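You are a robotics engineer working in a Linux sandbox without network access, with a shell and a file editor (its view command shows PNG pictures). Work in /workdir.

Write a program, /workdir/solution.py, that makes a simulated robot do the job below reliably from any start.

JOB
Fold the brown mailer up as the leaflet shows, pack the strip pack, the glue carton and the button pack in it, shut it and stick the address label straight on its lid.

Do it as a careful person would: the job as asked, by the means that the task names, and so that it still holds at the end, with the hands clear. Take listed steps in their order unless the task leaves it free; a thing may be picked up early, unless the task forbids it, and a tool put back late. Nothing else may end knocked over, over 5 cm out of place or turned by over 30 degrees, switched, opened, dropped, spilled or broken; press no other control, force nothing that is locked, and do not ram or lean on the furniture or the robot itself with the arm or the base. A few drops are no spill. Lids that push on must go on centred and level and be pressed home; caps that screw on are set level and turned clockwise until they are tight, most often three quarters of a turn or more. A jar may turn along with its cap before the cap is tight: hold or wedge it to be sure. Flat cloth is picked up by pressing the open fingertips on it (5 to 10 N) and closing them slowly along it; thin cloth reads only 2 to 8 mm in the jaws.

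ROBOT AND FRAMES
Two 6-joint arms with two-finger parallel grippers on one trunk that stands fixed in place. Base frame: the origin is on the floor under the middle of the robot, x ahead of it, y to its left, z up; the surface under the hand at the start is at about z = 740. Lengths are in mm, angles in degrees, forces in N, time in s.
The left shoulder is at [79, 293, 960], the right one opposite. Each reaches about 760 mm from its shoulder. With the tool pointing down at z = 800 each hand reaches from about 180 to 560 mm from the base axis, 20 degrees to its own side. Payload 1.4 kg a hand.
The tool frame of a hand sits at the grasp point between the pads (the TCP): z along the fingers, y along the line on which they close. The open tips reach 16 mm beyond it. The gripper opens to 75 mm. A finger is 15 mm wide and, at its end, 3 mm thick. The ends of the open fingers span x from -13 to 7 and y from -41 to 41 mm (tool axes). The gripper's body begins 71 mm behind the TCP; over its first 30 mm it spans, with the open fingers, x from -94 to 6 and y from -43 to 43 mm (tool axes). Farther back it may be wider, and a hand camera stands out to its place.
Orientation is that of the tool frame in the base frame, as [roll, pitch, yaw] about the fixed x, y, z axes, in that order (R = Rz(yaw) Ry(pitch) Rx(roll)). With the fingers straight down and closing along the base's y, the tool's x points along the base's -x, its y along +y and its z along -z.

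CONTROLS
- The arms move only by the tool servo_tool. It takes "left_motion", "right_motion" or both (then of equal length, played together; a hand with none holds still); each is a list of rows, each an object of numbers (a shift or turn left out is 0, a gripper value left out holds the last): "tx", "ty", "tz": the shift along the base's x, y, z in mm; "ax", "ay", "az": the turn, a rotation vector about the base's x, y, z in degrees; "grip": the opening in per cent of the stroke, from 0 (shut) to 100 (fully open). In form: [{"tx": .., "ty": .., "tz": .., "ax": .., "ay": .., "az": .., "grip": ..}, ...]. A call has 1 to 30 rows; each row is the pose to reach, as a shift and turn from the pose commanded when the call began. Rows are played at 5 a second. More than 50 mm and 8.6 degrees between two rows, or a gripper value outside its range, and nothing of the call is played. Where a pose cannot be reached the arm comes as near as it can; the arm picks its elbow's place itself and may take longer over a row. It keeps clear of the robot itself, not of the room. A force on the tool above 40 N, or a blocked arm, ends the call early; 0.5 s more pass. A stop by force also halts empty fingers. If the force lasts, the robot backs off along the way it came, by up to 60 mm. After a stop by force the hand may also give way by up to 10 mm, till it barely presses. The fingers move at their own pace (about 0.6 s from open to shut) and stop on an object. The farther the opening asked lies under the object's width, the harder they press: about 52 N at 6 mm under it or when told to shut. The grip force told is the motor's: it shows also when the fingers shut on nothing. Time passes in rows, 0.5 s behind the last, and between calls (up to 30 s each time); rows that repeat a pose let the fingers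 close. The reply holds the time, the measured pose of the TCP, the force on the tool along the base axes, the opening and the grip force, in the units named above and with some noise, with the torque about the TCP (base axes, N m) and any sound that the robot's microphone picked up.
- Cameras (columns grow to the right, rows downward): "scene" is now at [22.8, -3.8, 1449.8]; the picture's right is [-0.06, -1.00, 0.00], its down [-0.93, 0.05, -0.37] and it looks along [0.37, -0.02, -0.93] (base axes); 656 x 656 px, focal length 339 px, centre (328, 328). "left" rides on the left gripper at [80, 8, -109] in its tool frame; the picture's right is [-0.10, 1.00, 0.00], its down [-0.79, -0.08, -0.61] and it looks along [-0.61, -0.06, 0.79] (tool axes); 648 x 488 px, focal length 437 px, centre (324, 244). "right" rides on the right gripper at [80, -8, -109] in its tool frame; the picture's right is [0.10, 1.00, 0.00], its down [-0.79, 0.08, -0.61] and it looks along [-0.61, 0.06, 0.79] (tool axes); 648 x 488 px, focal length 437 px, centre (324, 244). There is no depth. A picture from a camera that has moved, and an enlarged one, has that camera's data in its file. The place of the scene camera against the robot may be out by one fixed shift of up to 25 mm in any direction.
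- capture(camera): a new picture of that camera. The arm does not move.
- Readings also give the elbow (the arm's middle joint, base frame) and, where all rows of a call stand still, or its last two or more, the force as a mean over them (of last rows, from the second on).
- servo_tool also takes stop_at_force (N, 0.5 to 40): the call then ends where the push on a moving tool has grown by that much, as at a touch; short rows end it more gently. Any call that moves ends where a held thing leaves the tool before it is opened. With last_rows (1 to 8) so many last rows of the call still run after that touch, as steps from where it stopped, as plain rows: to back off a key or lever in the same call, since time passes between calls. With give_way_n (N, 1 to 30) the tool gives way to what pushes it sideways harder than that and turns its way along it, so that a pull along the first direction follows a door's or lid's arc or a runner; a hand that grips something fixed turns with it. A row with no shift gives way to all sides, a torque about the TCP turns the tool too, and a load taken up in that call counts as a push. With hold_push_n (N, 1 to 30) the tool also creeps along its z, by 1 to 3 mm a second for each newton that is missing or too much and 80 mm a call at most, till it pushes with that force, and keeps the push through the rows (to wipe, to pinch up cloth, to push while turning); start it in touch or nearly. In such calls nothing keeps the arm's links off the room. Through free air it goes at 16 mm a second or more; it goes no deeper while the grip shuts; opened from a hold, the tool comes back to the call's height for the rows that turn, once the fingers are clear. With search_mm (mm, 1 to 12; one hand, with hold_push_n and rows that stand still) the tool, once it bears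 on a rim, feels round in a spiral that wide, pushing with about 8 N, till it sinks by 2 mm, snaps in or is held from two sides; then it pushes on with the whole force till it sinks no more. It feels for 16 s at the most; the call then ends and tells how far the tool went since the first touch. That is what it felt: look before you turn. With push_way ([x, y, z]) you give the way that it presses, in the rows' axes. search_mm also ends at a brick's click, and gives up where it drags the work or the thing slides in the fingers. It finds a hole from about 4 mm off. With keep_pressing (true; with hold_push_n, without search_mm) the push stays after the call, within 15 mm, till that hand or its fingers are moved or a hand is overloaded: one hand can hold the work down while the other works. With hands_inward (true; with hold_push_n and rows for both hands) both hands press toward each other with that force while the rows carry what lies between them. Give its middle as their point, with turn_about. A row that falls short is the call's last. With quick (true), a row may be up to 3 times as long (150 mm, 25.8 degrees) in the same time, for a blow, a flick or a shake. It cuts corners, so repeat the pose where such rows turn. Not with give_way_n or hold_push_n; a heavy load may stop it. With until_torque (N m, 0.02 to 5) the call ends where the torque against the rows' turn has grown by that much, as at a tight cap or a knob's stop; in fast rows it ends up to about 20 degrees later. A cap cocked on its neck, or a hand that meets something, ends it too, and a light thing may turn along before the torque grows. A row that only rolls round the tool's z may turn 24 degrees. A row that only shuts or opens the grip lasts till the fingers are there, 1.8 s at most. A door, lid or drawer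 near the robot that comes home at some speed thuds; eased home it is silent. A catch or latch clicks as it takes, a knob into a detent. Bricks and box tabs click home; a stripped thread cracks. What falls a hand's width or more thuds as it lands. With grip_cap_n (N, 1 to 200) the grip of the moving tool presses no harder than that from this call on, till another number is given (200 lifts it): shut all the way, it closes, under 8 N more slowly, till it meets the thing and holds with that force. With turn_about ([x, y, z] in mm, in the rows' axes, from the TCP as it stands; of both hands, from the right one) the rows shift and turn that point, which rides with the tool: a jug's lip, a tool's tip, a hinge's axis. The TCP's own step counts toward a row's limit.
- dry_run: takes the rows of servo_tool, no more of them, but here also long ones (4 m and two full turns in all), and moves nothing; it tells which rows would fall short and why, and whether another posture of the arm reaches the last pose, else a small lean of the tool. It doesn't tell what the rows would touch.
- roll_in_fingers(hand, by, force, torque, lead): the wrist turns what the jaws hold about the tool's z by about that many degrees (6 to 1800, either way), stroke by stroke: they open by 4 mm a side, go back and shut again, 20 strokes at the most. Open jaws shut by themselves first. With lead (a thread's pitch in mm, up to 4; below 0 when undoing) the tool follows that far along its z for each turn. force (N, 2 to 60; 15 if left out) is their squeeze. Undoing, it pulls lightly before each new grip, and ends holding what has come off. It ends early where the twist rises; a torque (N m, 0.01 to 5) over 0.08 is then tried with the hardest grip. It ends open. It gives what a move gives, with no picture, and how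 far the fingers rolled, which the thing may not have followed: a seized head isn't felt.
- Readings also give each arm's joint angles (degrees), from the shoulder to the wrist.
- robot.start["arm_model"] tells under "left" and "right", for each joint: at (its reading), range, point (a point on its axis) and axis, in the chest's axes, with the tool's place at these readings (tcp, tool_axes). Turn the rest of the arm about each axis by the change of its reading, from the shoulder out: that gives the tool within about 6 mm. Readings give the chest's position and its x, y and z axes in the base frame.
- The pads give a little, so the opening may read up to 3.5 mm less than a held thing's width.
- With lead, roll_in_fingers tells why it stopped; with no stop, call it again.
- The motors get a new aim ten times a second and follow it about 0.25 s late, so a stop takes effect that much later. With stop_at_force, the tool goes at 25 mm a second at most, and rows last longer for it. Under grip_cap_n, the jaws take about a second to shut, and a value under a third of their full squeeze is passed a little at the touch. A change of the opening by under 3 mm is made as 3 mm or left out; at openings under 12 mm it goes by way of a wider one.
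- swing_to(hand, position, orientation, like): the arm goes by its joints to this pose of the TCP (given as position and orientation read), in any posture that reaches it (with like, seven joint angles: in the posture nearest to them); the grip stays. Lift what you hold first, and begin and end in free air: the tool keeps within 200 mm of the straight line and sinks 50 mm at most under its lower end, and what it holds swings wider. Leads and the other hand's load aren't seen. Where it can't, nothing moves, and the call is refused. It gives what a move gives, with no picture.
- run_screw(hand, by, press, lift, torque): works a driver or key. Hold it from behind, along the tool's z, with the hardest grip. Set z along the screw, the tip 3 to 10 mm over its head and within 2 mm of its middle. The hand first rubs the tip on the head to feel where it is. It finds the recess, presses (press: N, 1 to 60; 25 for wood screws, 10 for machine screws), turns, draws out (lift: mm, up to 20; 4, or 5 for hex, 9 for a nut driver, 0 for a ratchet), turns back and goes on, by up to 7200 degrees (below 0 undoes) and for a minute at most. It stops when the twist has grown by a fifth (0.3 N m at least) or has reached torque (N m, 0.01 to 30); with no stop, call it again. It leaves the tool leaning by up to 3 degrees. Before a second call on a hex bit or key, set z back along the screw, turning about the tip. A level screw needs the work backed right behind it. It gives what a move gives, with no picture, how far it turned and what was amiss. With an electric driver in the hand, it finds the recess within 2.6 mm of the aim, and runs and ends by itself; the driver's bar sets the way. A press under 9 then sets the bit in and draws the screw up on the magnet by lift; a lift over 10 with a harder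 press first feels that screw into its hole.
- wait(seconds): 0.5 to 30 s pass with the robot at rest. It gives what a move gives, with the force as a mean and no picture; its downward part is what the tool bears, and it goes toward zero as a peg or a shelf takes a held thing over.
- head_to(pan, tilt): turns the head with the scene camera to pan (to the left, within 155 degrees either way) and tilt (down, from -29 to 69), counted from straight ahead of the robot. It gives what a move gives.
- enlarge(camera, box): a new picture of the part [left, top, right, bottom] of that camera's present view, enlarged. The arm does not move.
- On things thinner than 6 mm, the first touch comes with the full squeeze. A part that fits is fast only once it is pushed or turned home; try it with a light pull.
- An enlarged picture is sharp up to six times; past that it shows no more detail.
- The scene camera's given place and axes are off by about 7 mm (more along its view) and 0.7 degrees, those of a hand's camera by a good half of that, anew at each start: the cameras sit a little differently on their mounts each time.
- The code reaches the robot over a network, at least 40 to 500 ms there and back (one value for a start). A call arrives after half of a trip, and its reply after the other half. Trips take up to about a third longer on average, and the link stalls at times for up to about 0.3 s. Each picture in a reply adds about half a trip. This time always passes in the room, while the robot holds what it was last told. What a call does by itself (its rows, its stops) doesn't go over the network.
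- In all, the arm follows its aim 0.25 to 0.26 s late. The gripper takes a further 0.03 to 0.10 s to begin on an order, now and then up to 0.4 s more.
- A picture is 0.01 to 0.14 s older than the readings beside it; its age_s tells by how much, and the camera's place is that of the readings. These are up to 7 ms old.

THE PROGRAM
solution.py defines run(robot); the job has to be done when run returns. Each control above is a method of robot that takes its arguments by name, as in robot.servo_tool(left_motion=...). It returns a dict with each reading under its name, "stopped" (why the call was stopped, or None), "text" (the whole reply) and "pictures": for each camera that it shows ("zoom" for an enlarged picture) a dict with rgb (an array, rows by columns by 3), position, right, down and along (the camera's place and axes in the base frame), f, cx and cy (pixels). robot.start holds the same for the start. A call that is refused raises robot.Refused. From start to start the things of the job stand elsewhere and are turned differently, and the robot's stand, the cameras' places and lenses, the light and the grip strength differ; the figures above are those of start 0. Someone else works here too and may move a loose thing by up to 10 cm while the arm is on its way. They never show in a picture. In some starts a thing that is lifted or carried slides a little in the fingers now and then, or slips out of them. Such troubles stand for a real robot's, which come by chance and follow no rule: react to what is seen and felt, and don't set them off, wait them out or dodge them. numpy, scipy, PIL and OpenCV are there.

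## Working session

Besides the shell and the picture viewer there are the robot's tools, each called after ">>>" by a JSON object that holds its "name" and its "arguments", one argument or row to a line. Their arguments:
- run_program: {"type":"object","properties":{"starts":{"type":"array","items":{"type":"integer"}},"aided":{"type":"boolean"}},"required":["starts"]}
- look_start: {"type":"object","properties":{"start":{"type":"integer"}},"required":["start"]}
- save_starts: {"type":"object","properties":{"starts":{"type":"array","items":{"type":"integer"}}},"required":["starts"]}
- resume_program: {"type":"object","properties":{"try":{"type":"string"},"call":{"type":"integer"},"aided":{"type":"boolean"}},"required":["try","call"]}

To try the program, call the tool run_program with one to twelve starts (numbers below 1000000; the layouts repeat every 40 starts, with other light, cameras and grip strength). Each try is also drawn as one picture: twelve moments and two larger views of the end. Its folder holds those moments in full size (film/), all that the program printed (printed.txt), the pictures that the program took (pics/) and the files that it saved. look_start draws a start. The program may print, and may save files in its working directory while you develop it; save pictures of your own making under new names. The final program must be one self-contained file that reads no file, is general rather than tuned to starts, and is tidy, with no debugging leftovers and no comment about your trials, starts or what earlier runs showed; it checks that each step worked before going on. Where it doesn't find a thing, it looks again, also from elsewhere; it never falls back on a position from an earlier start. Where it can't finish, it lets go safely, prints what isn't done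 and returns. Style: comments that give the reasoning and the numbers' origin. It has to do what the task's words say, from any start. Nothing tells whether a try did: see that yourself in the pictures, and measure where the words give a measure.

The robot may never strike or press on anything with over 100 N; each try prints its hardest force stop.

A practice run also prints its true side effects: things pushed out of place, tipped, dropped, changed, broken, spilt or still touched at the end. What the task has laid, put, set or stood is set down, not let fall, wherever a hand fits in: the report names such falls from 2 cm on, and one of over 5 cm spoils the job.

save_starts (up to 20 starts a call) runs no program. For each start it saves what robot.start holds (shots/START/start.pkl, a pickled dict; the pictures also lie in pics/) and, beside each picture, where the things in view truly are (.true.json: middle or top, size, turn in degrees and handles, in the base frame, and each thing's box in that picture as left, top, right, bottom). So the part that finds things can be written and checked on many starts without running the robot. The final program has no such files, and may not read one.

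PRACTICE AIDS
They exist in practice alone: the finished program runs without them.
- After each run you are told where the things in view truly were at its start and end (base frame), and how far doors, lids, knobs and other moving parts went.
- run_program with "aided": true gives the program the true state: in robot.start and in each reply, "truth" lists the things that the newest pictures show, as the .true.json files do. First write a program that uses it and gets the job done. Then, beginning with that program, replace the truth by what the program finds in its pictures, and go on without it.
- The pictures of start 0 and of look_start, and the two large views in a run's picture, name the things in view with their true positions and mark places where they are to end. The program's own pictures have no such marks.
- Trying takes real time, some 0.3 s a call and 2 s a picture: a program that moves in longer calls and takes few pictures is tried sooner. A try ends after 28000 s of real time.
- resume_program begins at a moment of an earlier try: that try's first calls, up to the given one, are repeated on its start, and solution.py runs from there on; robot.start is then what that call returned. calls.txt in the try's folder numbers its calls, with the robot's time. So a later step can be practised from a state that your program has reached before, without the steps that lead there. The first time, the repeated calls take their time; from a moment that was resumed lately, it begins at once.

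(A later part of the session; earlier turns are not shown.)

```bash
cd /workdir && cat src/c_rig.py src/x_dev.py
```

```text
# ---------------------------------------------------------------- moving both arms

def tool(point, fingers, camera, offset=(2, 0, TIP)):
    """Tool pose with its point `offset` at `point`, given where fingers and camera side face."""
    z = unit(fingers)
    y = unit(np.cross(z, camera))
    axes = np.c_[np.cross(y, z), y, z]
    return frame(point - axes @ offset, axes)


def mirrored(side, pose):
    """Poses are written for the left hand; this gives the same for either."""
    flip = np.diag([1, side, 1, 1])
    return flip @ pose @ flip


def raised(pose, height):
    return frame((0, 0, height)) @ pose


def backed(pose, distance):
    return pose @ frame((0, 0, -distance))


class Rig:
    """The two arms, what is known to stand round them, and the ways to move them."""

    clicks = 0      # heard so far

    def __init__(self, robot):
        self.robot, self.reading = robot, robot.start
        self.arms = {side: Arm(side, robot.start) for side in (LEFT, RIGHT)}
        self.box = None         # the mailer's pose
        self.angles = {}        # and the angles of its creases
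        self.obstacles = {}     # name: (pose, outline, height)

    def actual(self, side):
        arm = self.arms[side]
        return arm.true(arm.joints(self.reading))[0][0]

    def play(self, sides, postures, gap=None, force=(0, 0, 0)):
        """Take one arm, or a pair, through these postures; gap and force may change by row."""
        if np.isscalar(sides):
            sides, postures = [sides], [postures]
        count = len(postures[0])
        forces = np.broadcast_to(force, (len(sides), count, 3))
        goals = [{side: (self.arms[side].order(q[k], push[k]), width)
                  for side, q, push in zip(sides, postures, forces)}
                 for k, width in enumerate(np.broadcast_to(gap, count))]
        while goals:
            goals = self.send(goals)

    def send(self, goals, **options):
        """One call of servo_tool toward these goals, {side: (pose, gap)}; returns those left."""
        rows, reached, last = [], [], {side: self.arms[side].command for side in goals[0]}
        for k, goal in enumerate(goals[:30]):
            # servo_tool allows 30 rows of 50 mm and 8.6 degrees.
            parts = max(rows_needed(last[side], goal[side][0], 49, 8.4) for side in goal)
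            rows += [{side: (blend(last[side], pose, (n + 1) / parts), gap)
                      for side, (pose, gap) in goal.items()} for n in range(parts)]
            reached += [k] * (parts - 1) + [k + 1]
            last = {side: pose for side, (pose, _) in goal.items()}
        del rows[30:]
        self.reading = self.robot.servo_tool(**{
            self.arms[side].name + '_motion': [self.arms[side].row(*row[side]) for row in rows]
            for side in last}, **options)
        self.clicks += self.reading['text'].count('click')
        for side, (pose, gap) in rows[-1].items():
            self.arms[side].command = pose
            self.arms[side].gap = self.arms[side].gap if gap is None else gap
        why = self.reading['stopped'] or ''
        # Card that slides between the jaws counts as a lost load. That ends the call and takes
        # the push off both hands, so both are sent on to where they were meant to be.
        slipped = re.search(r'row (\d+).*left the tool', why)
        if slipped:
            holding = {side: (arm.command, None) for side, arm in self.arms.items()}
            for arm in self.arms.values():
                arm.command = arm.nominal(arm.joints(self.reading))[0][0]
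            done = min(reached[min(int(slipped[1]), len(rows)) - 1], len(goals) - 1)
            return [{**holding, **goal} for goal in goals[done:]]
        if why or 'short by' in self.reading['text']:
            for side in self.arms if why else last:
                self.arms[side].resync(self.reading)
            raise Failed('an arm was stopped on its way')
        return goals[reached[len(rows) - 1]:]

    def follow(self, side, poses, gap=None, force=(0, 0, 0)):
        postures, miss = self.arms[side].solve(poses)
        if miss.max() > 2:
            raise Failed(f'the {self.arms[side].name} arm cannot reach its work')
        self.play(side, postures, gap, force)

    def line(self, side, goal, step=15, gap=None, force=(0, 0, 0)):
        """Straight to the goal, step mm a row."""
        start = self.arms[side].pose()
        count = rows_needed(start, goal, step, 6)
        self.follow(side, [blend(start, goal, (k + 1) / count) for k in range(count)], gap, force)

    def stay(self, side, gap=None, force=(0, 0, 0), rows=2):
        self.play(side, [self.arms[side].aim] * rows, gap, force)

    def squeeze(self, side, force, rows=4):
        """Shut the jaws with no more than this force, which also caps all later grips."""
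        arm = self.arms[side]
        goals = [{side: (arm.command, 0)}] * rows
        while goals:
            goals = self.send(goals, grip_cap_n=force)

    def room(self, side, postures, gap, angles=None, ignore=()):
        """The clearance of an arm in these postures from each thing round it."""
        centres, radii = self.arms[side].balls(postures, gap)
        other = self.arms[-side]
        (theirs,), their_radii = other.balls(other.aim, other.gap)
        big, their_big = radii > 8, their_radii > 8
        apart = norm(centres[:, big, None] - theirs[their_big], axis=3) - their_radii[their_big]
        # The plate that carries the arms reaches to x = 160, at z = 875 to 895.
        plate = np.hypot(np.maximum(centres[..., 0] - 160, 0),
                         np.maximum(np.abs(centres[..., 2] - 885) - 10, 0))
        gaps = {'arm': apart.min(2) - radii[big], 'plate': (plate - radii)[:, :-5],
                'table': centres[..., 2] - radii - TABLE}
        slabs = dict(self.obstacles)
        if self.box is not None:
            for name, pose in panel_frames(self.box, {**self.angles, **(angles or {})}).items():
                slabs[name] = (pose, PANELS[name][3], CARD)
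        for name, slab in slabs.items():
            gaps[name] = slab_distance(*slab, centres) - radii
        return {name: gap.min(1) for name, gap in gaps.items() if name not in ignore}

    def parked(self, side):
        """Beside the mailer and high enough to pass over feeder, packs and side walls."""
        return mirrored(side, tool((330, 390, TABLE + 190), (sin(20), 0, -cos(20)), (-1, 0, 0)))

    def travel(self, side, goal, gap):
        """Through free air to the goal, by the route that keeps best clear of everything."""
        arm, best = self.arms[side], (-np.inf, None)
        start, width = arm.pose(), max(gap, arm.gap)
        ways = [(0, 0, 0), (0, 0, 50), (0, 0, 110), (-50, 0, 80), (0, side * 70, 60),
                (-60, side * 110, 110)]
        poses = [frame(way) @ end for end in (start, goal) for way in ways]
        stops, miss = arm.solve(poses + [self.parked(side)])
        if miss[len(ways)] > 2:
            raise Failed(f'the {arm.name} arm cannot reach its work')
        stops[0] = arm.aim
        routes = [[0, k, *via, k + len(ways), len(ways)] for via in ([], [-1]) for k in range(len(ways))]
        for route in routes:
            path = [arm.aim]
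            for q in stops[route[1:]]:
                path += list(np.linspace(path[-1], q, int(np.ceil(np.abs(q - path[-1]).max() / 5)) + 1)[1:])
            clear = np.min(list(self.room(side, path, width).values()), 0)
            # The arm cuts corners, so 30 mm are asked for, but less near the route's ends.
            tips = arm.true(path)[0][:, :3, 3]
            wanted = np.minimum(30, np.minimum(clear[0] + norm(tips - tips[0], axis=1) / 4,
                                               clear[-1] + norm(tips - tips[-1], axis=1) / 4))
            score = (clear - wanted).min() - len(path) / 10
            if score > best[0]:
                best = (score, path, clear)
            if (clear - wanted).min() > -1:
                break
        if best[2].min() < min(0, best[2][0], best[2][-1]) - 1:
            raise Failed(f'the {arm.name} arm has no free way')
        self.play(side, best[1], gap)

    def park(self, *sides):
        for side in sides:
            self.travel(side, self.parked(side), self.arms[side].gap)


# ================= development hooks (not part of the final program)
import pickle, os, re
JOB=[None]
np.set_printoptions(precision=1,suppress=True,linewidth=200)
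PAR36={1:np.array([[0.065, 0.147, 0.899, -2.134, -0.046, 0.711], [0.0, 0.037, -0.141, 0.491, 0.371, -0.122], [-7.065, -0.327, -1.522, 0.269, -0.996, -0.007]]),-1:np.array([[0.434, -1.282, 1.656, 4.505, 1.618, -2.029], [0.0, 0.075, -0.082, 0.601, 0.841, 0.019], [22.886, 4.805, -7.865, -0.238, -0.792, 0.048]])}
TN={'front wall':'front','back wall':'back','lid':'lid','tuck flap':'tuck'}
for _s,_n in ((1,'left'),(-1,'right')):
    for _a,_b in (('front ear','front ear'),('back ear','back ear'),('lid wing','wing'),('outer wall','outer'),('wall top','top'),('inner wall','inner')): TN[_n+' '+_a]=(_b,_s)
def short(k): return k if isinstance(k,str) else 'LR'[k[1]<0]+''.join(w[:1 if ' ' in k[0] else 3] for w in k[0].split())
def truth_state(truth):
    d={t['name'].replace('brown mailer','').strip():t for t in truth or []}; ang={TN[k]:t['now'] for k,t in d.items() if k in TN}
    A=[];B=[]
    if '' in d: A.append((0,0)); B.append(d['']['centre'][:2])
    for k,t in d.items():
        if k in TN and PANELS[TN[k]][0]=='floor': A.append(PANELS[TN[k]][1]); B.append(t['pivot'][:2])
    if len(A)<2: return None,ang,d
    A=np.array(A,float)@[1,1j]; B=np.array(B,float)@[1,1j]; r=np.sum((B-B.mean())*np.conj(A-A.mean())); r/=abs(r); c=B.mean()-r*A.mean()
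    return flat(c.real,c.imag,np.degrees(np.angle(r))),ang,d
def tell(job,label='',side=None,off=(2,0,16)):
    JOB[0]=job
    if type(job.robot).__name__=='Fake': return
    M,ang,d=truth_state(job.reading.get('truth')); last=job.__dict__.setdefault('told',{}); s=''
    if side: s=str(job.box[:3,:3].T@(carry(job.actual(side),off)-carry(job.arms[side].pose(),off)))
    if M is not None:
        p=np.r_[M[:2,3],yaw_of(M),d.get('',{}).get('tilt',0)]
        if np.abs(p-last.get('p',1e3)).max()>1: s+=' box'+str(p); last['p']=p
    job.angles.update(ang)
    for k,a in ang.items():
        if abs(a-last.get(k,0))>1.5: s+=' %s=%.0f'%(short(k),a); last[k]=a
    print('%.0f'%job.reading['t'],label,s)
def truth_look(job,snap=True):
    if type(job.robot).__name__=='Fake': return
    if snap: job.reading=dict(job.reading,truth=job.robot.capture(camera='scene')['truth'])
    M,ang,d=truth_state(job.reading['truth']); job.angles.update(ang)
    if M is not None: job.box=M
    if 'brown mailer' not in str(job.reading['truth']): print('no truth')
def snap(job,name='snap',camera='scene'):
    if type(job.robot).__name__=='Fake': return
    r=job.robot.capture(camera=camera); job.reading=dict(job.reading,truth=r.get('truth')); p=r['pictures'][camera]
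    pickle.dump((p,job.reading,job.box,job.angles),open('%s_%d.pkl'%(name,job.reading['t']),'wb'))
def checkpoint(job,name):
    if type(job.robot).__name__=='Fake': print('--',name); return
    JOB[0]=job; st={k:v for k,v in job.__dict__.items() if k not in('robot','reading')}
    pickle.dump(st,open('cp_%s.pkl'%name,'wb')); print('== cp',name,job.reading['t'])
def restore(cls,robot,run,name):
    job=cls.__new__(cls); job.__dict__.update(pickle.load(open(f'/workdir/runs/{run}/cp_{name}.pkl','rb'))); job.robot=robot; job.reading=robot.start; JOB[0]=job; return job
STATES={}
def keep(job):
    JOB[0]=job
    if 't' in job.reading: STATES[job.reading['t']]=pickle.dumps({k:v for k,v in job.__dict__.items() if k not in('robot','reading')})
def _play(self,*a,_p=Rig.play,**k):
    "play" in self.__dict__ or keep(self)
    try: return _p(self,*a,**k)
    finally:
        "play" in self.__dict__ or keep(self)
Rig.play=_play
def _send(self,goals,_s=Rig.send,**k):
    try: return _s(self,goals,**k)
    finally:
        for l in self.reading.get('text','').split('\n'):
            if re.search('sound|heard|click|thud|left the tool',l): print('  !!',self.reading['t'],l[:70])
Rig.send=_send
def back(robot,run,t=None,cls=None):
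    import glob
    S=pickle.load(open(glob.glob('/workdir/runs/%s*/states.pkl'%run)[0],'rb')); t=robot.start['t'] if type(robot).__name__!='Fake' else t or max(S)
    k=min(S,key=lambda x:abs(x-t)); assert abs(k-t)<.7,(k,t)
    cls=cls or Folder; job=cls.__new__(cls); job.__dict__.update(pickle.loads(S[k])); job.robot=robot; job.reading=robot.start; job.told={}; JOB[0]=job; return job
import sys as _sys
for _c in [v for v in list(globals().values()) if isinstance(v,type) and v.__module__==__name__]:
    _c.__module__='sol'
_m=type(_sys)('sol'); _m.__dict__.update(globals()); _sys.modules['sol']=_m
def run(robot):
    import traceback
    try: trial(robot)
    except Exception as e:
        print('FAILED',repr(e),[f.lineno for f in traceback.extract_tb(e.__traceback__)][1:])
        if 'stopped' in repr(e): print(JOB[0].reading['stopped'],[l for l in JOB[0].reading['text'].split('\n') if not re.match(r'(left|right)_(pos|ori|ft|el|gr|fin)|chest|head|t:',l)])
    if JOB[0]: keep(JOB[0])
    pickle.dump(STATES,open('states.pkl','wb'))
```

```bash
cd /workdir && cat src/e_fold.py
```

```text
# ---------------------------------------------------------------- folding

TO_ROBOT, OUTWARD = (-1, 0, 0), (0, 1, 0)


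def lean(sideways, forward=0):
    """Direction of a left hand's fingers that lean inward and away from the robot."""
    return np.array([sin(forward) * cos(sideways), -sin(sideways), -cos(forward) * cos(sideways)])


def pad(point, fingers, camera, gap, push):
    """Tool pose with the end of that finger at `point` whose inner face looks along `push`."""
    across = tool((0, 0, 0), fingers, camera)[:3, 1]
    return tool(point, fingers, camera, (2, -np.sign(across @ push) * gap / 2, TIP))


def ramp(x, *knots):
    """Piecewise linear in x through the (x, y) knots."""
    return np.interp(x, *zip(*knots))


class Folder(Rig):

    def on_box(self, side, pose):
        return self.box @ mirrored(side, pose)

    def stroke(self, side, poses, gap=None, force=(0, 0, 0)):
        """Follow poses and forces that are written for the left hand in the mailer's frame."""
        force = np.array(force) * [1, side, 1] @ self.box[:3, :3].T
        self.follow(side, [self.on_box(side, pose) for pose in poses], gap, force)

    def push(self, side, poses, ways, load, most, gap=None, extra=(0, 0, 0), rows=4):
        """A stroke against a crease. The arm is so soft that a newton holds it back by up to 8 mm,
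        so the load along `ways` is learnt from the lag every few rows and made up for."""
        arm, ways = self.arms[side], np.array(ways, float)
        extra, gaps = np.broadcast_to(extra, ways.shape), np.broadcast_to(gap, len(ways))
        for part in np.array_split(np.arange(len(poses)), np.ceil(len(poses) / rows)):
            self.stroke(side, [poses[k] for k in part], gaps[part], load * ways[part] + extra[part])
            way = self.box[:3, :3] @ (ways[part[-1]] * [1, side, 1])
            lag = (carry(arm.pose(), (0, 0, TIP)) - carry(self.actual(side), (0, 0, TIP))) @ way
            load = np.clip(load + 0.8 * lag / arm.give(way), 0, most); tell(self,'load %.1f'%load,side)
        return load

    def slide(self, side, goal, step=5, gap=None, force=(0, 0, 0)):
        force = np.array(force) * [1, side, 1] @ self.box[:3, :3].T
        self.line(side, self.on_box(side, goal), step, gap, force)

    def reach(self, side, goal, gap):
        self.travel(side, self.on_box(side, goal), gap)

    def hold(self, side, u, v, fingers, camera=TO_ROBOT, force=20, gap=0, above=25):
        """Press the card on the table with the fingertips."""
        spot = tool((u, v, CARD), fingers, camera)
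        self.reach(side, raised(spot, above), gap)
        self.slide(side, spot, 8)
        self.stay(side, force=(0, 0, -force))

    def let_go(self, side):
        self.stay(side, rows=1)
        self.line(side, raised(self.arms[side].pose(), 30), 10)

    def rub_front(self, side, v, hinge, push, lift, angle, aim=0, tilt=8, follow=0):
        """Rub the blank's front edge up with a finger's pad, round the crease at u = hinge."""
        radius, gap = hinge + 139, 60

        def at(a, out=0, up=0):
            point = (hinge - radius * cos(a) - out, v, radius * sin(a) + up)
            return pad(point, lean(0.5 * a, tilt - follow * a), OUTWARD, gap, (1, 0, 0))

        self.reach(side, at(0, 10, 25), gap)
        self.slide(side, at(0, 8), 6)
        self.stay(side, force=(0, 0, -2), rows=1)
        self.stroke(side, [at(0, 0, -1)] * 3, force=[(push * k / 3, 0, -2) for k in (1, 2, 3)]); tell(self,'push',side,(2,35,16))
        arc = span(0, angle, 250 / radius)[1:]
        for part in np.array_split(arc, 3):
            along, across = np.c_[cos(part), 0 * part - aim, -sin(part)], np.c_[sin(part), 0 * part, cos(part)]
            self.stroke(side, [at(a) for a in part],
                        force=push * along + lift * np.minimum(part / 12, 1)[:, None] * across); tell(self,'up %d'%part[-1],side,(2,35,16))
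        return at

    def crease_back(self, s):
        self.hold(-s, 108, 35, lean(30, 10), (-0.3, 1, 0), 25); tell(self,'hold',-s)
        at = self.rub_front(s, 55, FLOOR_U, 9, 1.5, 48, 0.2, follow=0.6)
        back = span(48, 20, 3)
        self.stroke(s, [at(a) for a in back], force=[(3 * cos(a), 0, -3 * sin(a)) for a in back]); tell(self,'eased')
        self.slide(s, at(20, 15), 8); tell(self,'off')
        self.let_go(-s); tell(self,'free')

    def raise_lid(self, s):
        """Slip one finger under a wing and roll the hand with the lid until the wall is past upright."""
        def fork(a, out=0, drop=0, gap=60, tip=0):
            slope = ramp(a + tip, (13, 25), (50, 15), (90, 5), (120, 0), (140, -15))
            t = ramp(a + tip, (20, 10), (90, -28))
            fingers = (sin(t) * cos(slope), -cos(t) * cos(slope), -sin(slope))
            grip = pad((205, 112, -drop), fingers, TO_ROBOT, gap, (0, 0, 1))
            return crease('front', -tip) @ crease('back', a) @ backed(grip, out)

        def behind(a, out=0, drop=0):
            point = carry(crease('back', a), (160, 85 + out, -drop))
            return tool(point, lean(ramp(a, (100, 55), (150, 25)), 4), TO_ROBOT, (7, 0, TIP))

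        self.hold(-s, -84, 0, lean(10, 8), (-0.3, 1, 0), 27, above=60); tell(self,'hold',-s)
        self.angles['back'] = 13
        self.reach(s, fork(13, 80, 27), 60)
        self.slide(s, fork(13, 0, 27), 8); tell(self,'under',s)
        arc = span(0, 52, 2.5)
        for part in np.array_split(arc, 2):
            self.stroke(s, [fork(13 + min(a, 12), tip=a) for a in part], force=[(-sin(a), 0, cos(a)) for a in part]); tell(self,'tip',s)
        self.stroke(s, [fork(13 + max(a - 30, 0) / 2, tip=a, drop=max(0, 20 - a)) for a in span(52, 10, 3)]); tell(self,'down',s)
        self.let_go(-s); tell(self,'free',s)
        self.slide(s, fork(13, 0, 27), 8); tell(self,'under',s)
        self.hold(-s, -35, 0, lean(10, 15), (-0.3, 1, 0), 27, above=60); tell(self,'hold',-s)
        arc = span(13, 98, 4)
        self.stroke(s, [fork(a) for a in arc], force=[(-1.5 * sin(a), 0, 1.5 * cos(a)) for a in arc]); tell(self,'up',s)
        gaps = [48, 36, 24, 12, 0, 0]
        self.stroke(s, [fork(98, gap=max(gap, CARD)) for gap in gaps], gaps); tell(self,'pinched %.1f'%self.reading['left_finger_gap'],s)
        self.angles['back'] = 98
        self.let_go(-s); tell(self,'free',s)
        self.reach(-s, behind(140, 110, 30), 0)
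        for part in np.array_split(span(98, 140, 3), 3):
            self.stroke(s, [fork(a, gap=CARD) for a in part], force=(0, 0, -3)); tell(self,'up %d'%part[-1],s)
        self.angles['back'] = 135
        self.slide(-s, behind(140, 0, 30), 12)
        self.slide(-s, behind(140), 6, force=(0, 0, -3)); tell(self,'taken',-s)
        self.stay(s, gap=30, rows=3); tell(self,'opened',s)
        self.slide(s, fork(140, 75, 13, 30), 12); tell(self,'out',s)
        for part in np.array_split(span(140, 176, 4), 2):
            self.stroke(-s, [behind(a) for a in part], force=(0, 0, -3)); tell(self,'up %d'%part[-1],-s)
        self.stay(-s, force=(0, 0, -8), rows=10); tell(self,'flat',-s)
        for part in np.array_split(span(172, 78, 5), 3):
            self.stroke(-s, [behind(a) for a in part]); tell(self,'up %d'%part[-1],-s)
        self.slide(-s, behind(78, 85), 15); tell(self,'out')
        self.angles['back'] = 90

    def drag(self, goal, spots):
        """Slide the mailer to a new pose under the fingertips of both hands."""
        sides, press = (LEFT, RIGHT), 10
        for side in sides:
            self.hold(side, *spots[side], lean(5, 10), (-0.3, 1, 0), press)
        grips = [inv(self.box) @ self.arms[side].pose() for side in sides]
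        # The card follows only some 78 % of the fingers' way.
        count = rows_needed(self.box, goal, 8, 2.5)
        way = [blend(self.box, goal, share) for share in np.linspace(0, 1.28, count + 2)[1:]]
        forces = [0.45 * press * unit((way[-1] @ grip - self.box @ grip)[:3, 3]) - (0, 0, press)
                  for grip in grips]
        self.play(sides, [self.arms[side].solve([pose @ grip for pose in way])[0]
                          for side, grip in zip(sides, grips)], force=np.array(forces)[:, None])
        self.box = goal
        self.play(sides, [self.arms[side].solve([raised(way[-1] @ grip, z) for z in (0, 10, 20, 30)])[0]
                          for side, grip in zip(sides, grips)])

    def fold_front(self, s):
        self.hold(-s, 18, 57, lean(26, 10), (0.1, 1, 0), 24); tell(self,'hold',-s); snap(self)

        def push(a, out=0):
            radius = 58
            point = carry(crease('front', a), (-FLOOR_U - radius, 55, 0))
            if a < 70:      # the wall's edge lies against the pad, 15 mm over its end
                point[::2] = -FLOOR_U - 73 * cos(a) - out, max(3, 73 * sin(a) - 14)
            return pad(point, lean(ramp(a, (30, 10), (110, 38)), ramp(a, (50, 8), (110, 20))), OUTWARD, 30, (1, 0, 0))
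        self.reach(s, raised(push(12, 12), 30), 30)
        self.slide(s, push(12, 12), 6)
        arc = span(12, 76, 4)
        load = self.push(s, [push(a) for a in arc], [(sin(max(a, 70)), 0, cos(max(a, 70))) for a in arc], 1.5, 7)
        truth_look(self,False)
        arc = np.r_[span(80, 156, 4), [156] * 4]
        self.push(s, [push(a) for a in arc], [(sin(a + 8), 0, cos(a + 8)) for a in arc], load, 11)
        self.stroke(s, [push(a) for a in span(150, 72, 6)]); tell(self,'back',s)
        self.line(s, raised(self.arms[s].pose(), 40)); self.angles['front'] = 88
        self.let_go(-s); tell(self,'free')

    def fold_ear(self, s, wall):
        name, end = (wall + ' ear', LEFT), 1 if wall == 'back' else -1
        self.hold(-s, -25, 40, lean(15, 16), TO_ROBOT, 20); snap(self); tell(self,'hold',-s)
        standing = crease(wall, self.angles[wall])

        def way(e):
            return (standing @ crease(name, e))[:3, 2]

        def behind(e, out=0):
            point = carry(standing @ crease(name, e), (end * (FLOOR_U + 28), 150, -5 - out))
            if wall == 'back':
                fingers = lean(ramp(e, (0, 45), (90, 30), (150, 12)), ramp(e, (20, 10), (90, 24), (150, 38)))
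                camera = (-1, -ramp(e, (0, 0.2), (70, 1.2), (140, 3)), 0)
            else:
                fingers = lean(ramp(e, (0, 5), (90, 18)), 12)
                camera = (-1, -ramp(e, (0, 2.6), (90, 2), (150, 1.2)), 0)
            return tool(point, fingers, camera)

        first = self.angles.get((name[0], s), 0) - 4
        self.reach(s, backed(behind(first, 22 if wall == 'back' else 14), 60), 0); tell(self,'before',s)
        self.slide(s, behind(first, 22 if wall == 'back' else 14), 10); tell(self,'behind %d'%first,s)
        self.slide(s, behind(first), 10)
        arc = np.r_[span(first, 162, 8), [162] * 3]
        self.push(s, [behind(e) for e in arc], [way(e) for e in arc], 0.8, 3.5)
        self.stroke(s, [behind(e) for e in span(150, 66, 10)]); tell(self,'back',s)
        self.angles[name[0], s] = 85
        self.slide(s, backed(behind(66, 5), 70), 14); tell(self,'out',s)

    def straighten(self, s, wall):
        """Folding the ears has drawn the wall outward: push it upright, where the ears stop it."""
        def behind(a, out=0):
            if wall == 'front':
                point = carry(crease(wall, a), (-FLOOR_U - 52, 75, -5 - out))
                return tool(point, lean(15, 12), (-0.7, -1, 0))
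            point = carry(crease(wall, a), (FLOOR_U + 100, 115, -5 - out))
            return tool(point, lean(68, 14), (-1, 0, 0))

        first = self.angles[wall] - 5
        self.reach(s, backed(behind(first, 15), 60), 0); tell(self,'before',s)
        self.slide(s, behind(first, 15), 10)
        arc = np.r_[span(first, 100, 6), [100] * 2]
        self.push(s, [behind(a) for a in arc], [crease(wall, a)[:3, 2] for a in arc], 1, 3)
        self.slide(s, behind(75, 8), 8); tell(self,'back',s)
        self.slide(s, backed(behind(75, 12), 70), 14); tell(self,'out',s)

    def lift_chain(self, s, u=0):
        hinge, radius, gap = 183, 77.5, 40

        def at(a, out=0, up=0):
            point = (u, hinge + radius * cos(a) + out, radius * sin(a) + up + ramp(a, (0, 0), (20, 3), (45, -3), (70, -6)))
            return pad(point, lean(ramp(a, (0, 8), (40, -10)), ramp(a, (0, 8), (70, 20))), TO_ROBOT, gap, (0, -1, 0))

        self.reach(s, at(0, 10, 25), gap)
        self.slide(s, at(0, 8), 6)
        self.stay(s, force=(0, 0, -2), rows=1)
        self.stroke(s, [at(0, 0, -1)] * 3, force=[(0, -1.7 * k, -2) for k in (1, 2, 3)]); tell(self,'push',s)
        for part in np.array_split(span(0, 69, 3)[1:], 4):
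            self.stroke(s, [at(a) for a in part],
                        force=[ramp(a, (12, 5), (28, 3.8), (69, 3.2)) * np.array([0, -cos(a), -sin(a)])
                               + 2.2 * min(a / 30, 1) * np.array([0, -sin(a), cos(a)]) for a in part]); tell(self,'up %d'%part[-1],s)
        back = span(66, 24, 6)
        self.stroke(s, [at(a) for a in back], force=[(0, -1.5 * cos(a), -1.5 * sin(a)) for a in back])
        self.slide(s, at(24, 14), 8); tell(self,'off',s)

    def raise_side(self, s, u=0):
        def carrying(a, gap=60, out=0):
            point = (u, 181.3 + 79 * cos(a) + out, 79 * sin(a))
            depth = min(ramp(a, (25, 22), (85, 26)), point[2] - 3)
            pose = pad(point, lean(ramp(a, (30, 15), (85, 5)), ramp(a, (15, 10), (70, 20))), TO_ROBOT, gap, (0, -1, 0))
            return backed(pose, -depth)

        first = self.angles['top', s] + self.angles['inner', s]
        self.slide(s, carrying(first, 60, 14), 8, 60); tell(self,'beside',s)
        self.slide(s, carrying(first), 6)
        arc = span(first, 85, 4.5)
        self.push(s, [carrying(a) for a in arc], [(0, -sin(a), cos(a)) for a in arc], 1, 4,
                  extra=[ramp(a, (30, 2), (70, 0)) * np.array([0, -cos(a), -sin(a)]) for a in arc])
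        gaps = [48, 36, 24, 12, 0, 0]
        self.stroke(s, [carrying(85, max(gap, CARD)) for gap in gaps], gaps, (0, -2, 0)); tell(self,'pinched %.1f'%self.reading[self.arms[s].name+'_finger_gap'],s)

        def pinch(outer, top):
            return crease(('outer', LEFT), outer) @ crease(('top', LEFT), top - 85) @ carrying(85, CARD)

        for part in np.array_split(span(0, 94, 5)[1:], 3):
            self.stroke(s, [pinch(o, 85 - 0.84 * o) for o in part], force=[(0, -2.5 * sin(o), 2.5 * cos(o)) for o in part]); tell(self,'outer %d'%part[-1],s)
        self.stroke(s, [pinch(o, 85 - o) for o in span(80, 50, 6)]); tell(self,'eased',s)
        self.stay(s, gap=30, rows=3); tell(self,'open',s)
        self.slide(s, backed(pinch(50, 35), 45), 14); tell(self,'off',s)

    def roll(self, s):
        arm = self.arms[s]

        def at(v, z, gap, forward, sideways=0):
            point = (ramp(forward, (22, -5), (44, 22)), v, z)
            return pad(point, lean(sideways, forward), TO_ROBOT, gap, (0, 1, 0))

        # v and z of the inner fingertip, gap, forward and sideways lean, force along v and z
        way = np.array([(195, 88, 30, 22, 20, 0, 0), (160, 92, 55, 22, 20, -1, 0),
                        (122, 100, 75, 22, 15, -2, -1), (90, 103, 75, 22, 5, -1.5, -2),
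                        (62, 90, 75, 22, 0, -1.5, -3), (48, 66, 75, 22, 0, -1.5, -3),
                        (50, 42, 72, 22, 0, -1, -3), (63, 25, 52, 22, 0, -1, -3),
                        (80, 14, 30, 22, 0, 0, -2), (101, 11, 9, 22, 0, 0, -2)])
        self.reach(s, raised(at(*way[0, :5]), 50), 30)
        self.slide(s, at(*way[0, :5]), 10); tell(self,'beside',s)
        rows = np.vstack([np.linspace(a, b, 5)[1:] for a, b in zip(way, way[1:])])
        for part in np.array_split(rows, 3):
            self.stroke(s, [at(*row[:5]) for row in part], np.where(part[:, 2] < 15, 0, part[:, 2]),
                        np.c_[0 * part[:, 0], part[:, 5:]]); tell(self,'v%d'%part[-1,0],s)
        heard = self.clicks
        self.squeeze(s, 200); tell(self,'gap %.1f'%self.reading[arm.name+'_finger_gap'],s)
        self.squeeze(s, 7)
        for force in (8, 14, 20):
            self.stay(s, force=(0, 0, -force), rows=3); tell(self,'f%d'%force,s)
        self.stay(s, rows=1)
        self.stay(s, gap=30, rows=2); tell(self,'open',s)
        self.slide(s, backed(at(90, 11, 30, 22), 100), 14); tell(self,'out',s)

    def take_wall(self, s, forward=22, u=-5):
        grip = tool((u, 105, 45), lean(0, forward), TO_ROBOT)
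        self.reach(s, backed(grip, 60), 34)
        self.slide(s, grip, 12)
        self.squeeze(s, 200); tell(self,'gripped %.1f'%self.reading[self.arms[s].name+'_finger_gap'],s)

    def shift(self, s, goal):
        """Slide the mailer by the wall that this hand holds, and hold it down at the goal."""
        grip = inv(self.box) @ self.arms[s].pose()
        self.box = goal
        self.line(s, goal @ grip, 12); tell(self,'shifted',s)
        self.stay(s, force=(0, 0, -18)); tell(self,'held',s)

    def leave_wall(self, s):
        self.stay(s, rows=1)
        self.stay(s, gap=34, rows=2)
        self.line(s, backed(self.arms[s].pose(), 65), 14)

    def lid_frame(self, angle=None):
        return crease('back', self.angles['back']) @ crease('lid', self.angles.get('lid', 0) if angle is None else angle)

    def fold_tuck(self, s, slant=45):
        lid = self.lid_frame()

        def pinch(angle):
            grip = tool((303, 62, CARD / 2), (-sin(slant), -cos(slant), 0), (-1, 0, 0))
            return lid @ crease('tuck', angle) @ grip

        self.reach(s, backed(pinch(0), 70), 44)
        self.slide(s, pinch(0), 12)
        self.squeeze(s, 200); tell(self,'pinched %.1f'%self.reading[self.arms[s].name+'_finger_gap'],s)
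        for part in np.array_split(span(0, 118, 5)[1:], 3):
            self.stroke(s, [pinch(t) for t in part]); tell(self,'t%d'%part[-1],s)
        self.stroke(s, [pinch(t) for t in span(112, 60, 7)]); tell(self,'eased',s)
        self.angles['tuck'] = 60
        self.stay(s, gap=36, rows=2)
        self.slide(s, backed(pinch(60), 70), 14); tell(self,'off',s)

    def fold_wing(self, s, slant=35):
        lid = self.lid_frame()

        def at(v, ahead, gap):
            return lid @ pad((212, v, CARD + ahead), (-sin(slant), -cos(slant), 0), (-1, 0, 0), gap, (0, 0, -1))

        def swung(e):
            return at(97.6 + 50 * cos(e) + 3 * sin(e), 50 * sin(e) - ramp(e, (0, 8), (90, 0)), gap(e))

        def gap(e):
            return ramp(e, (20, 10), (85, 75), (120, 70), (135, 48))

        self.reach(s, backed(at(148, -22, 10), 55), 10)
        self.slide(s, at(148, -22, 10), 12); tell(self,'behind',s)
        arc = span(0, 135, 7)
        ways = [lid[:3, :3] @ (0, -sin(e), cos(e)) for e in arc]
        self.push(s, [swung(e) for e in arc], ways, 1.5, 5, [gap(e) for e in arc])
        gaps = [40, 31, 22, 14, 6]
        self.stroke(s, [at(v, g - 6, g) for v, g in zip((60, 56, 53, 52, 52), gaps)], gaps[:-1] + [0], (0, -1.5, 0))
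        self.squeeze(s, 200); tell(self,'gap %.1f'%self.reading[self.arms[s].name+'_finger_gap'],s)
        self.stay(s, rows=10)
        self.stroke(s, [at(v, n, g) for v, n, g in ((54, 20, 34), (62, 42, 60), (82, 54, 72), (105, 54, 72))], [34, 60, 72, 72]); tell(self,'opened',s)
        self.angles['wing', s] = 95
        self.slide(s, backed(at(110, 54, 72), 40), 14); tell(self,'off',s)

    def shut(self, s, v=0):
        def clamp(lid, tuck, behind, ahead):
            """One fingertip on the lid and one on the flap, so far from the crease between them."""
            top = self.lid_frame(lid)
            rear = carry(top, (269.1 - behind, v, 0))
            front = carry(top @ crease('tuck', tuck), (269.1 + ahead, v, 0))
            across = unit(rear - front)
            return tool((rear + front) / 2, (-across[2], 0, across[0]) * np.array(-1), OUTWARD), norm(rear - front)

        way = np.array([(10, 70, 2, 50), (18, 100, 14, 50), (30, 116, 30, 48), (64, 118, 36, 46)])
        rows = np.vstack([way[:1]] + [np.linspace(a, b, 7)[1:] for a, b in zip(way, way[1:])])
        poses, gaps = zip(*[clamp(*row) for row in rows])
        self.reach(s, backed(poses[0], 50), gaps[0])
        self.slide(s, poses[0], 10)
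        for part in np.array_split(np.arange(len(rows)), 4):
            self.stroke(s, [poses[k] for k in part], [gaps[k] for k in part], (0, 0, -3)); tell(self,'lid %d'%rows[part[-1],0],s)
```

```bash
cd /workdir && cat scan.py t1.py smoke.py dry.py mk.sh dev/f1.py dev/f2.py; ls runs | tail -5; tail -3 runs/056*/calls.txt; cat lay.py
```

```text
# scan(step, angles): margins of a step over box poses
exec(open('/workdir/dry.py').read())
DONE={'front':88,'back':88}
for s_ in (1,-1): DONE.update({('front ear',s_):90,('back ear',s_):90,('outer',s_):90,('top',s_):81,('inner',s_):99})
def record(step,angles,cls=None):
    job=(cls or Folder)(Fake()); job.box=np.eye(4); job.angles=dict(angles); rec=[]; cur={}
    for s in (1,-1): job.arms[s].pose=lambda s=s:cur[s]
    job.actual=lambda s:cur[s]
    def follow(side,poses,gap=None,force=(0,0,0)):
        if gap is not None and np.ravel(gap)[0] is not None: job.arms[side].gap=np.max(gap)
        for p in list(poses)[::-2][::-1]: rec.append((side,p,job.arms[side].gap,cur.get(-side),job.arms[-side].gap,dict(job.angles)))
        cur[side]=poses[-1]
    job.follow=follow; job.travel=lambda side,goal,gap:follow(side,[goal],gap); job.stay=job.squeeze=lambda *a,**k:None
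    step(job); return rec
J=Folder(Fake())
def margins(rec,box,watch=()):
    out={}
    for s in (1,-1):
        R=[r for r in rec if r[0]==s]
        if not R: continue
        A=J.arms[s]; q,miss=A.solve([box@r[1] for r in R]); out['miss']=max(out.get('miss',0),miss.max())
        m=np.minimum(q-A.limits[0],A.limits[1]-q).min(0); out['J'+'LR'[s<0]]='%d:%d'%(m.argmin()+1,m.min()); out['lim']=min(out.get('lim',99),m.min())
        B=J.arms[-s]; o=R[-1][3]; B.aim=B.solve([box@o if o is not None else J.parked(-s)])[0][0]; B.gap=R[-1][4]; J.box=box; J.angles=R[len(R)//2][5]
        for k,v in J.room(s,q,max(r[2] for r in R)).items():
            if k in('arm','plate','table') or k in watch: out[short(k)]=min(out.get(short(k),999),v.min())
    return out
def scan(rec,xs,ys,ps,watch=()):
    for p in ps:
        print('psi',p,' y:',list(ys))
        for x in xs:
            row=[]
            for y in ys:
                o=margins(rec,flat(x,y,p),watch); c={k:v for k,v in o.items() if k not in('miss','lim','JL','JR','table')}; k=min(c,key=c.get)
                row.append('%-14s'%('x'+str(o.get('JL',''))+' '+str(o.get('JR','')) if o['miss']>2 else '%d %s%d'%(o['lim'],k[:4],c[k])))
            print(x,*row)
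exec(open('/workdir/scan.py').read())
for name,step in (('tuck45',lambda j:(j.take_wall(-1),j.fold_tuck(1,45))),('wing35',lambda j:(j.take_wall(-1),j.fold_wing(1,35))),('shut',lambda j:j.shut(1))):
    print(name); scan(record(step,DONE),(380,440,500),(-80,0,80),(-20,0,20))
exec(open('/workdir/dry.py').read())
SHOW+=sys.argv[1:]
_restore=restore
def restore(cls,robot,run,name):
    job=_restore(cls,robot,run,name); watch(job); return job
_back=back
def back(*a,**k):
    job=_back(*a,**k); watch(job); return job
def Folder2(r,F=Folder):
    job=F(r); job.box=flat(365,-1,6.8); watch(job); return job
if not re.search(r'restore\(|back\(robot',open('solution.py').read().split('def trial')[-1]): Folder=Folder2
trial(Fake())
import os,sys; os.chdir('/workdir')
exec(open('solution.py').read())
keep=lambda job:None
class Fake:
    fake=1
    def __init__(s): s.start=pickle.load(open('shots/36/start.pkl','rb'))
    def servo_tool(s,**k): return dict(s.start,truth=[],stopped=None,text='')
    def wait(s,**k): return s.start
def watch(job,limit=8):
    job.actual=lambda s:job.arms[s].pose()
    play=job.play; log=[]
    for arm in job.arms.values():
        def order(q,f,arm=arm,o=arm.order):
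            p=o(q,f); log.append(arm.ordered); return p
        arm.order=order
    def where(): return ([0]+[f.lineno for f in __import__('traceback').extract_stack() if f.name not in('follow','line','slide','stroke','<module>','hold','let_go','where','play2','stay','travel','reach','park')])[-1]
    def play2(side,q,gap=None,force=(0,0,0),miss=None):
        if not np.isscalar(side): return play(side,q,gap,force)
        q=np.array(q); A=job.arms[side]; B=job.arms[-side]; g=A.gap if gap is None else np.max(gap); del log[:]
        play(side,q,gap,force); c=np.array(log)
        r=job.room(side,q,g); aim=B.aim; B.aim=B.ordered; rc=job.room(side,c,g); B.aim=aim
        r['ARM']=rc['arm']; r['PLATE']=rc['plate']; L=A.limits; m=np.minimum(c-L[0],L[1]-c)
        w={short(k):'%d@%d'%(v.min(),v.argmin()) for k,v in r.items() if v.min()<{'ARM':30,'PLATE':25,'arm':12,'plate':15,'table':-3}.get(k,limit if k in SHOW else 0) and k not in HIDE}
        bad=miss is not None and miss.max()>2
        if bad or m.min()<1.5 or w: print(where(),'LR'[side<0],len(q),'MISS %.0f@%d'%(miss.max(),miss.argmax()) if bad else '','J%d=%.0f@%d'%(m.min(0).argmin()+1,m.min(),m.min(1).argmin()) if m.min()<1.5 else '',w)
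    def follow(side,poses,gap=None,force=(0,0,0)):
        q,miss=job.arms[side].solve(poses); play2(side,q,gap,force,miss)
    job.follow=follow; job.play=play2
SHOW=[]; HIDE=[]
def draw(job,size=330):
    out=[]; M=job.box; balls=[(a.balls(a.aim,a.gap)[0][0],a.balls(a.aim,a.gap)[1]) for a in job.arms.values()]
    for ax,sg in (((1,0),(-1,-1)),((0,2),(1,-1)),((1,2),(-1,-1))):
        im=np.full((size,size,3),255,'u1'); c=M[:3,3]+[20,0,150]; k=size/560
        pr=lambda P:((np.asarray(P)-c)[...,ax]*sg*k+size/2)
        for col,(C,r) in zip([(200,60,60),(60,60,200)],balls):
            for p,rr in zip(pr(C),r): cv2.circle(im,tuple((p*8).astype(int).tolist()),int(rr*k*8),col,1,cv2.LINE_AA,3)
        for n,F in panel_frames(M,job.angles).items():
            P=PANELS[n][3]; cv2.polylines(im,[(pr(carry(F,np.c_[P,np.full(len(P),1.4)]))*8).astype('i4')],True,(0,110,0),1,cv2.LINE_AA,3)
        out.append(im)
    return np.hstack(out)
def fake(x=365,y=-1,psi=6.8,cls=None):
    job=(cls or Folder)(Fake()); job.box=flat(x,y,psi); watch(job); job.park(1,-1); return job

def near(job,side,limit=25,**angles):
    a={TNI.get(k,k):v for k,v in angles.items()}; A=job.arms[side]
    return {short(k):int(v[0]) for k,v in job.room(side,[A.aim],A.gap,a).items() if v[0]<limit and k not in('table','floor')}
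TNI={short(k):k for k in PANELS}
cd /workdir; cat src/[a-w]_*.py src/x_dev.py dev/$1.py > solution.py
def trial(robot):
    job=back(robot,'055',614); snap(job); s=-1
    def g(): return 'gap %.1f F%.0f'%(job.reading['right_finger_gap'],job.reading['right_grasp_force'])
    job.squeeze(s,7); tell(job,g(),s)
    for f in (8,14,20):
        job.stay(s,force=(0,0,-f),rows=3); tell(job,g(),s)
    job.stay(s,rows=2); job.stay(s,gap=30,rows=4); tell(job,g(),s)
def trial(robot):
    job=restore(Folder,robot,'026_start36','start'); s=1
    for gap,press,l,step,dx,dy in ((0,12,lean(0),10,-25,0),(0,12,lean(0),2.5,25,0),(0,12,lean(0,-12),10,0,12),(0,12,lean(12,0),10,0,-12)):
        print('--',gap,press,step)
        job.hold(s,0,0,l,(-1,0.5,0),press,gap)
        b0=job.box; grip=inv(b0)@job.arms[s].pose(); cur=b0; h0=carry(job.actual(s),(2,0,16)); m0=truth_state(job.reading['truth'])[0][:3,3]
        for k in range(1,5):
            goal=b0@flat(dx*k,dy*k,0,0); n=rows_needed(cur,goal,step,2.5); way=(goal[:3,3]-cur[:3,3]); way/=max(1,norm(way))
            job.follow(s,[blend(cur,goal,(k+1)/n)@grip for k in range(n)],force=way*.4*press+[0,0,-press]); cur=goal
            h=carry(job.actual(s),(2,0,16)); m=truth_state(job.reading['truth'])[0][:3,3]; print(h-h0,(m-m0)[:2])
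        job.let_go(s); truth_look(job,False)
052_start36
053_start36
054_start36
055_start36
056_start36
295 620.7 s servo_tool
296 622.3 s servo_tool
297 624.1 s servo_tool
import json,glob,sys
sys.path.insert(0,'dev')
from kin import *
def lay(s):
    d={}
    for f in glob.glob(f'shots/{s}/pics/*.true.json'):
        for t in json.load(open(f))['things']: d[t['name']]=t
    return d
if __name__=='__main__':
  for s in range(40):
    d=lay(s); m=d.get('brown mailer'); g=d.get('glue carton'); f=d.get('label feeder')
    F=lambda t,o=0: '   -   -   -' if t is None else '%4d%5d%5d'%(t['centre'][0],t['centre'][1],t['yaw']+o)
    print('%2d'%s,F(m,90),'|',F(g),'|',F(f), end='\n' if s%2 else '  ||  ')
```

```bash
cd /workdir && python3 lay.py; ls runs/056*/ runs/056*/film; nproc; free -g
```

```text
 0  429 -120  -13 |  505  335  -36 |  463 -451  -96  ||   1  455  -73  -81 |  606  297  127 |  441 -507 -107
 2  448  100  -80 |  368  445   11 |  402 -356  -85  ||   3  364  138  -23 |  484  472   79 |    -   -   -
 4  318  147    4 |  585  443   94 |    -   -   -  ||   5  323   39    1 |  401  442   14 |    -   -   -
 6  314  -32  -26 |  437  376 -160 |    -   -   -  ||   7  317    0  -16 |  617  340  -53 |    -   -   -
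 8  343  -75    2 |  404  369  122 |    -   -   -  ||   9  381   70   -3 |  568  505  -18 |  493 -286  -66
10  304  -31  -30 |  424  349  119 |    -   -   -  ||  11  383  -22   11 |  456  385  -32 |  457 -403  -83
12  317  111   13 |  564  506  109 |    -   -   -  ||  13  408   42   16 |  438  406   59 |    -   -   -
14  325  203  -19 |  544  539  -29 |    -   -   -  ||  15  333   54   -9 |  605  324  -63 |    -   -   -
16  405  161  -12 |  662  498    5 |  492 -264  -77  ||  17  402    5  -18 |  621  377   -2 |    -   -   -
18  401   38  -85 |  600  336  118 |    -   -   -  ||  19  367   18   19 |  611  413  134 |  396 -359  -81
20  341   57   31 |  593  433 -104 |    -   -   -  ||  21  340   14    5 |  584  378  -83 |    -   -   -
22  411  -56  -12 |  624  310  -21 |    -   -   -  ||  23  341  -64    8 |  617  332  158 |    -   -   -
24  413  212   -2 |  648  549   14 |    -   -   -  ||  25  358  -11   20 |  521  343   20 |  455 -463  -75
26  402  -27    8 |  443  433  -48 |  480 -359  -56  ||  27  329  -50   16 |  519  390  128 |    -   -   -
28  346   84   18 |  387  511  -54 |    -   -   -  ||  29  366   72  -17 |  484  472  142 |  456 -291  -97
30  302  -17  -16 |  589  327 -103 |    -   -   -  ||  31  373  -41    6 |  490  441  125 |    -   -   -
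32  417  -39   31 |  475  337  -98 |    -   -   -  ||  33  343   22  -10 |  477  483  113 |    -   -   -
34  305  181   -2 |  522  520  -13 |    -   -   -  ||  35  391   54  -14 |  448  474  128 |  506 -314  -85
36  365   -1    7 |  542  343  -90 |  406 -338  -82  ||  37  417  116    0 |  643  444  179 |    -   -   -
38  421  -47    7 |  685  271  -39 |    -   -   -  ||  39  330  -62   15 |  577  266   86 |    -   -   -
runs/056_start36/:
calls.txt
film
film.png
pics
printed.txt
snap_614.pkl
solution.py
states.pkl

runs/056_start36/film:
00_595s.png
01_595s.png
02_595s.png
03_614s.png
04_614s.png
05_614s.png
06_614s.png
07_614s.png
08_614s.png
09_624s.png
10_624s.png
11_624s.png
2
               total        used        free      shared  buff/cache   available
Mem:               3           0           3           0           0           3
Swap:              0           0           0
```

```bash
cd /workdir && cat film.py over.py side.py; python3 film.py 056 11 && ls v | head -50
```

```text
import sys,glob
from PIL import Image
run=sorted(glob.glob('runs/%s*'%sys.argv[1]))[-1]; fs=sorted(glob.glob(run+'/film/*')); idx=[int(a) for a in sys.argv[2:]] or range(len(fs))
ims=[Image.open(fs[i]).convert('RGB').crop((210,50,430,270)).resize((330,330),Image.LANCZOS) for i in idx]
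n=min(4,len(ims)); W=Image.new('RGB',(330*n,330*((len(ims)+n-1)//n)))
for k,i in enumerate(ims): W.paste(i,(k%n*330,k//n*330))
W.save('v/m.png'); print([fs[i].split('/')[-1] for i in idx])
# over.py RUN file.pkl [l t r b] [scale]: picture with model overlay
exec(open('/workdir/dry.py').read()); import glob
run=sorted(glob.glob('runs/%s*'%sys.argv[1]))[-1]; f=sorted(glob.glob(run+'/*'+sys.argv[2]+'*.pkl'))[0]
p,rd,box,ang=pickle.load(open(f,'rb')); job=Folder(Fake())
for s in (1,-1): job.arms[s].error=PAR36[s]
b=[int(a) for a in sys.argv[3:7]] or [0,0,650,650]; k=float(sys.argv[7]) if len(sys.argv)>7 else 1
im=cv2.resize(p['rgb'][b[1]:b[3],b[0]:b[2],::-1],None,fx=k,fy=k,interpolation=cv2.INTER_CUBIC); raw=im.copy()
R=np.array([p['right'],p['down'],p['along']]); C=np.array(p['position'])
def pr(P):
    c=(P-C)@R.T; return (c[...,:2]/c[...,2:]*p['f']+[p['cx'],p['cy']]-b[:2])*k,p['f']*k/c[...,2]
for s,A in job.arms.items():
    c,r=A.balls(A.joints(rd),rd[A.name+'_finger_gap']); uv,sc=pr(c[0])
    for q,rr in zip(uv,r*sc):
        if 0<rr<2000 and abs(q).max()<1e4: cv2.circle(im,tuple(q.astype(int).tolist()),int(rr),(0,255,255),1)
for n,F in panel_frames(box,ang).items():
    P=PANELS[n][3]; cv2.polylines(im,[pr(carry(F,np.c_[P,np.full(len(P),1.4)]))[0].astype('i4')],True,(0,255,0),1)
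cv2.imwrite('v/m.png',np.hstack([raw,im]))
import sys
from PIL import Image
out=sys.argv[1]; n=int(sys.argv[2]); sc=float(sys.argv[3]); ims=[Image.open(f).convert('RGB') for f in sys.argv[4:]]
ims=[i.resize((int(i.width*sc),int(i.height*sc)),Image.LANCZOS) for i in ims]
w=max(i.width for i in ims);h=max(i.height for i in ims)
W=Image.new('RGB',(w*n,h*((len(ims)+n-1)//n)))
for k,i in enumerate(ims): W.paste(i,(k%n*w,k//n*h))
W.save(out)
['11_624s.png']
a.png
cal36.pkl
m.png
m1.png
par36.pkl
rect.png
```

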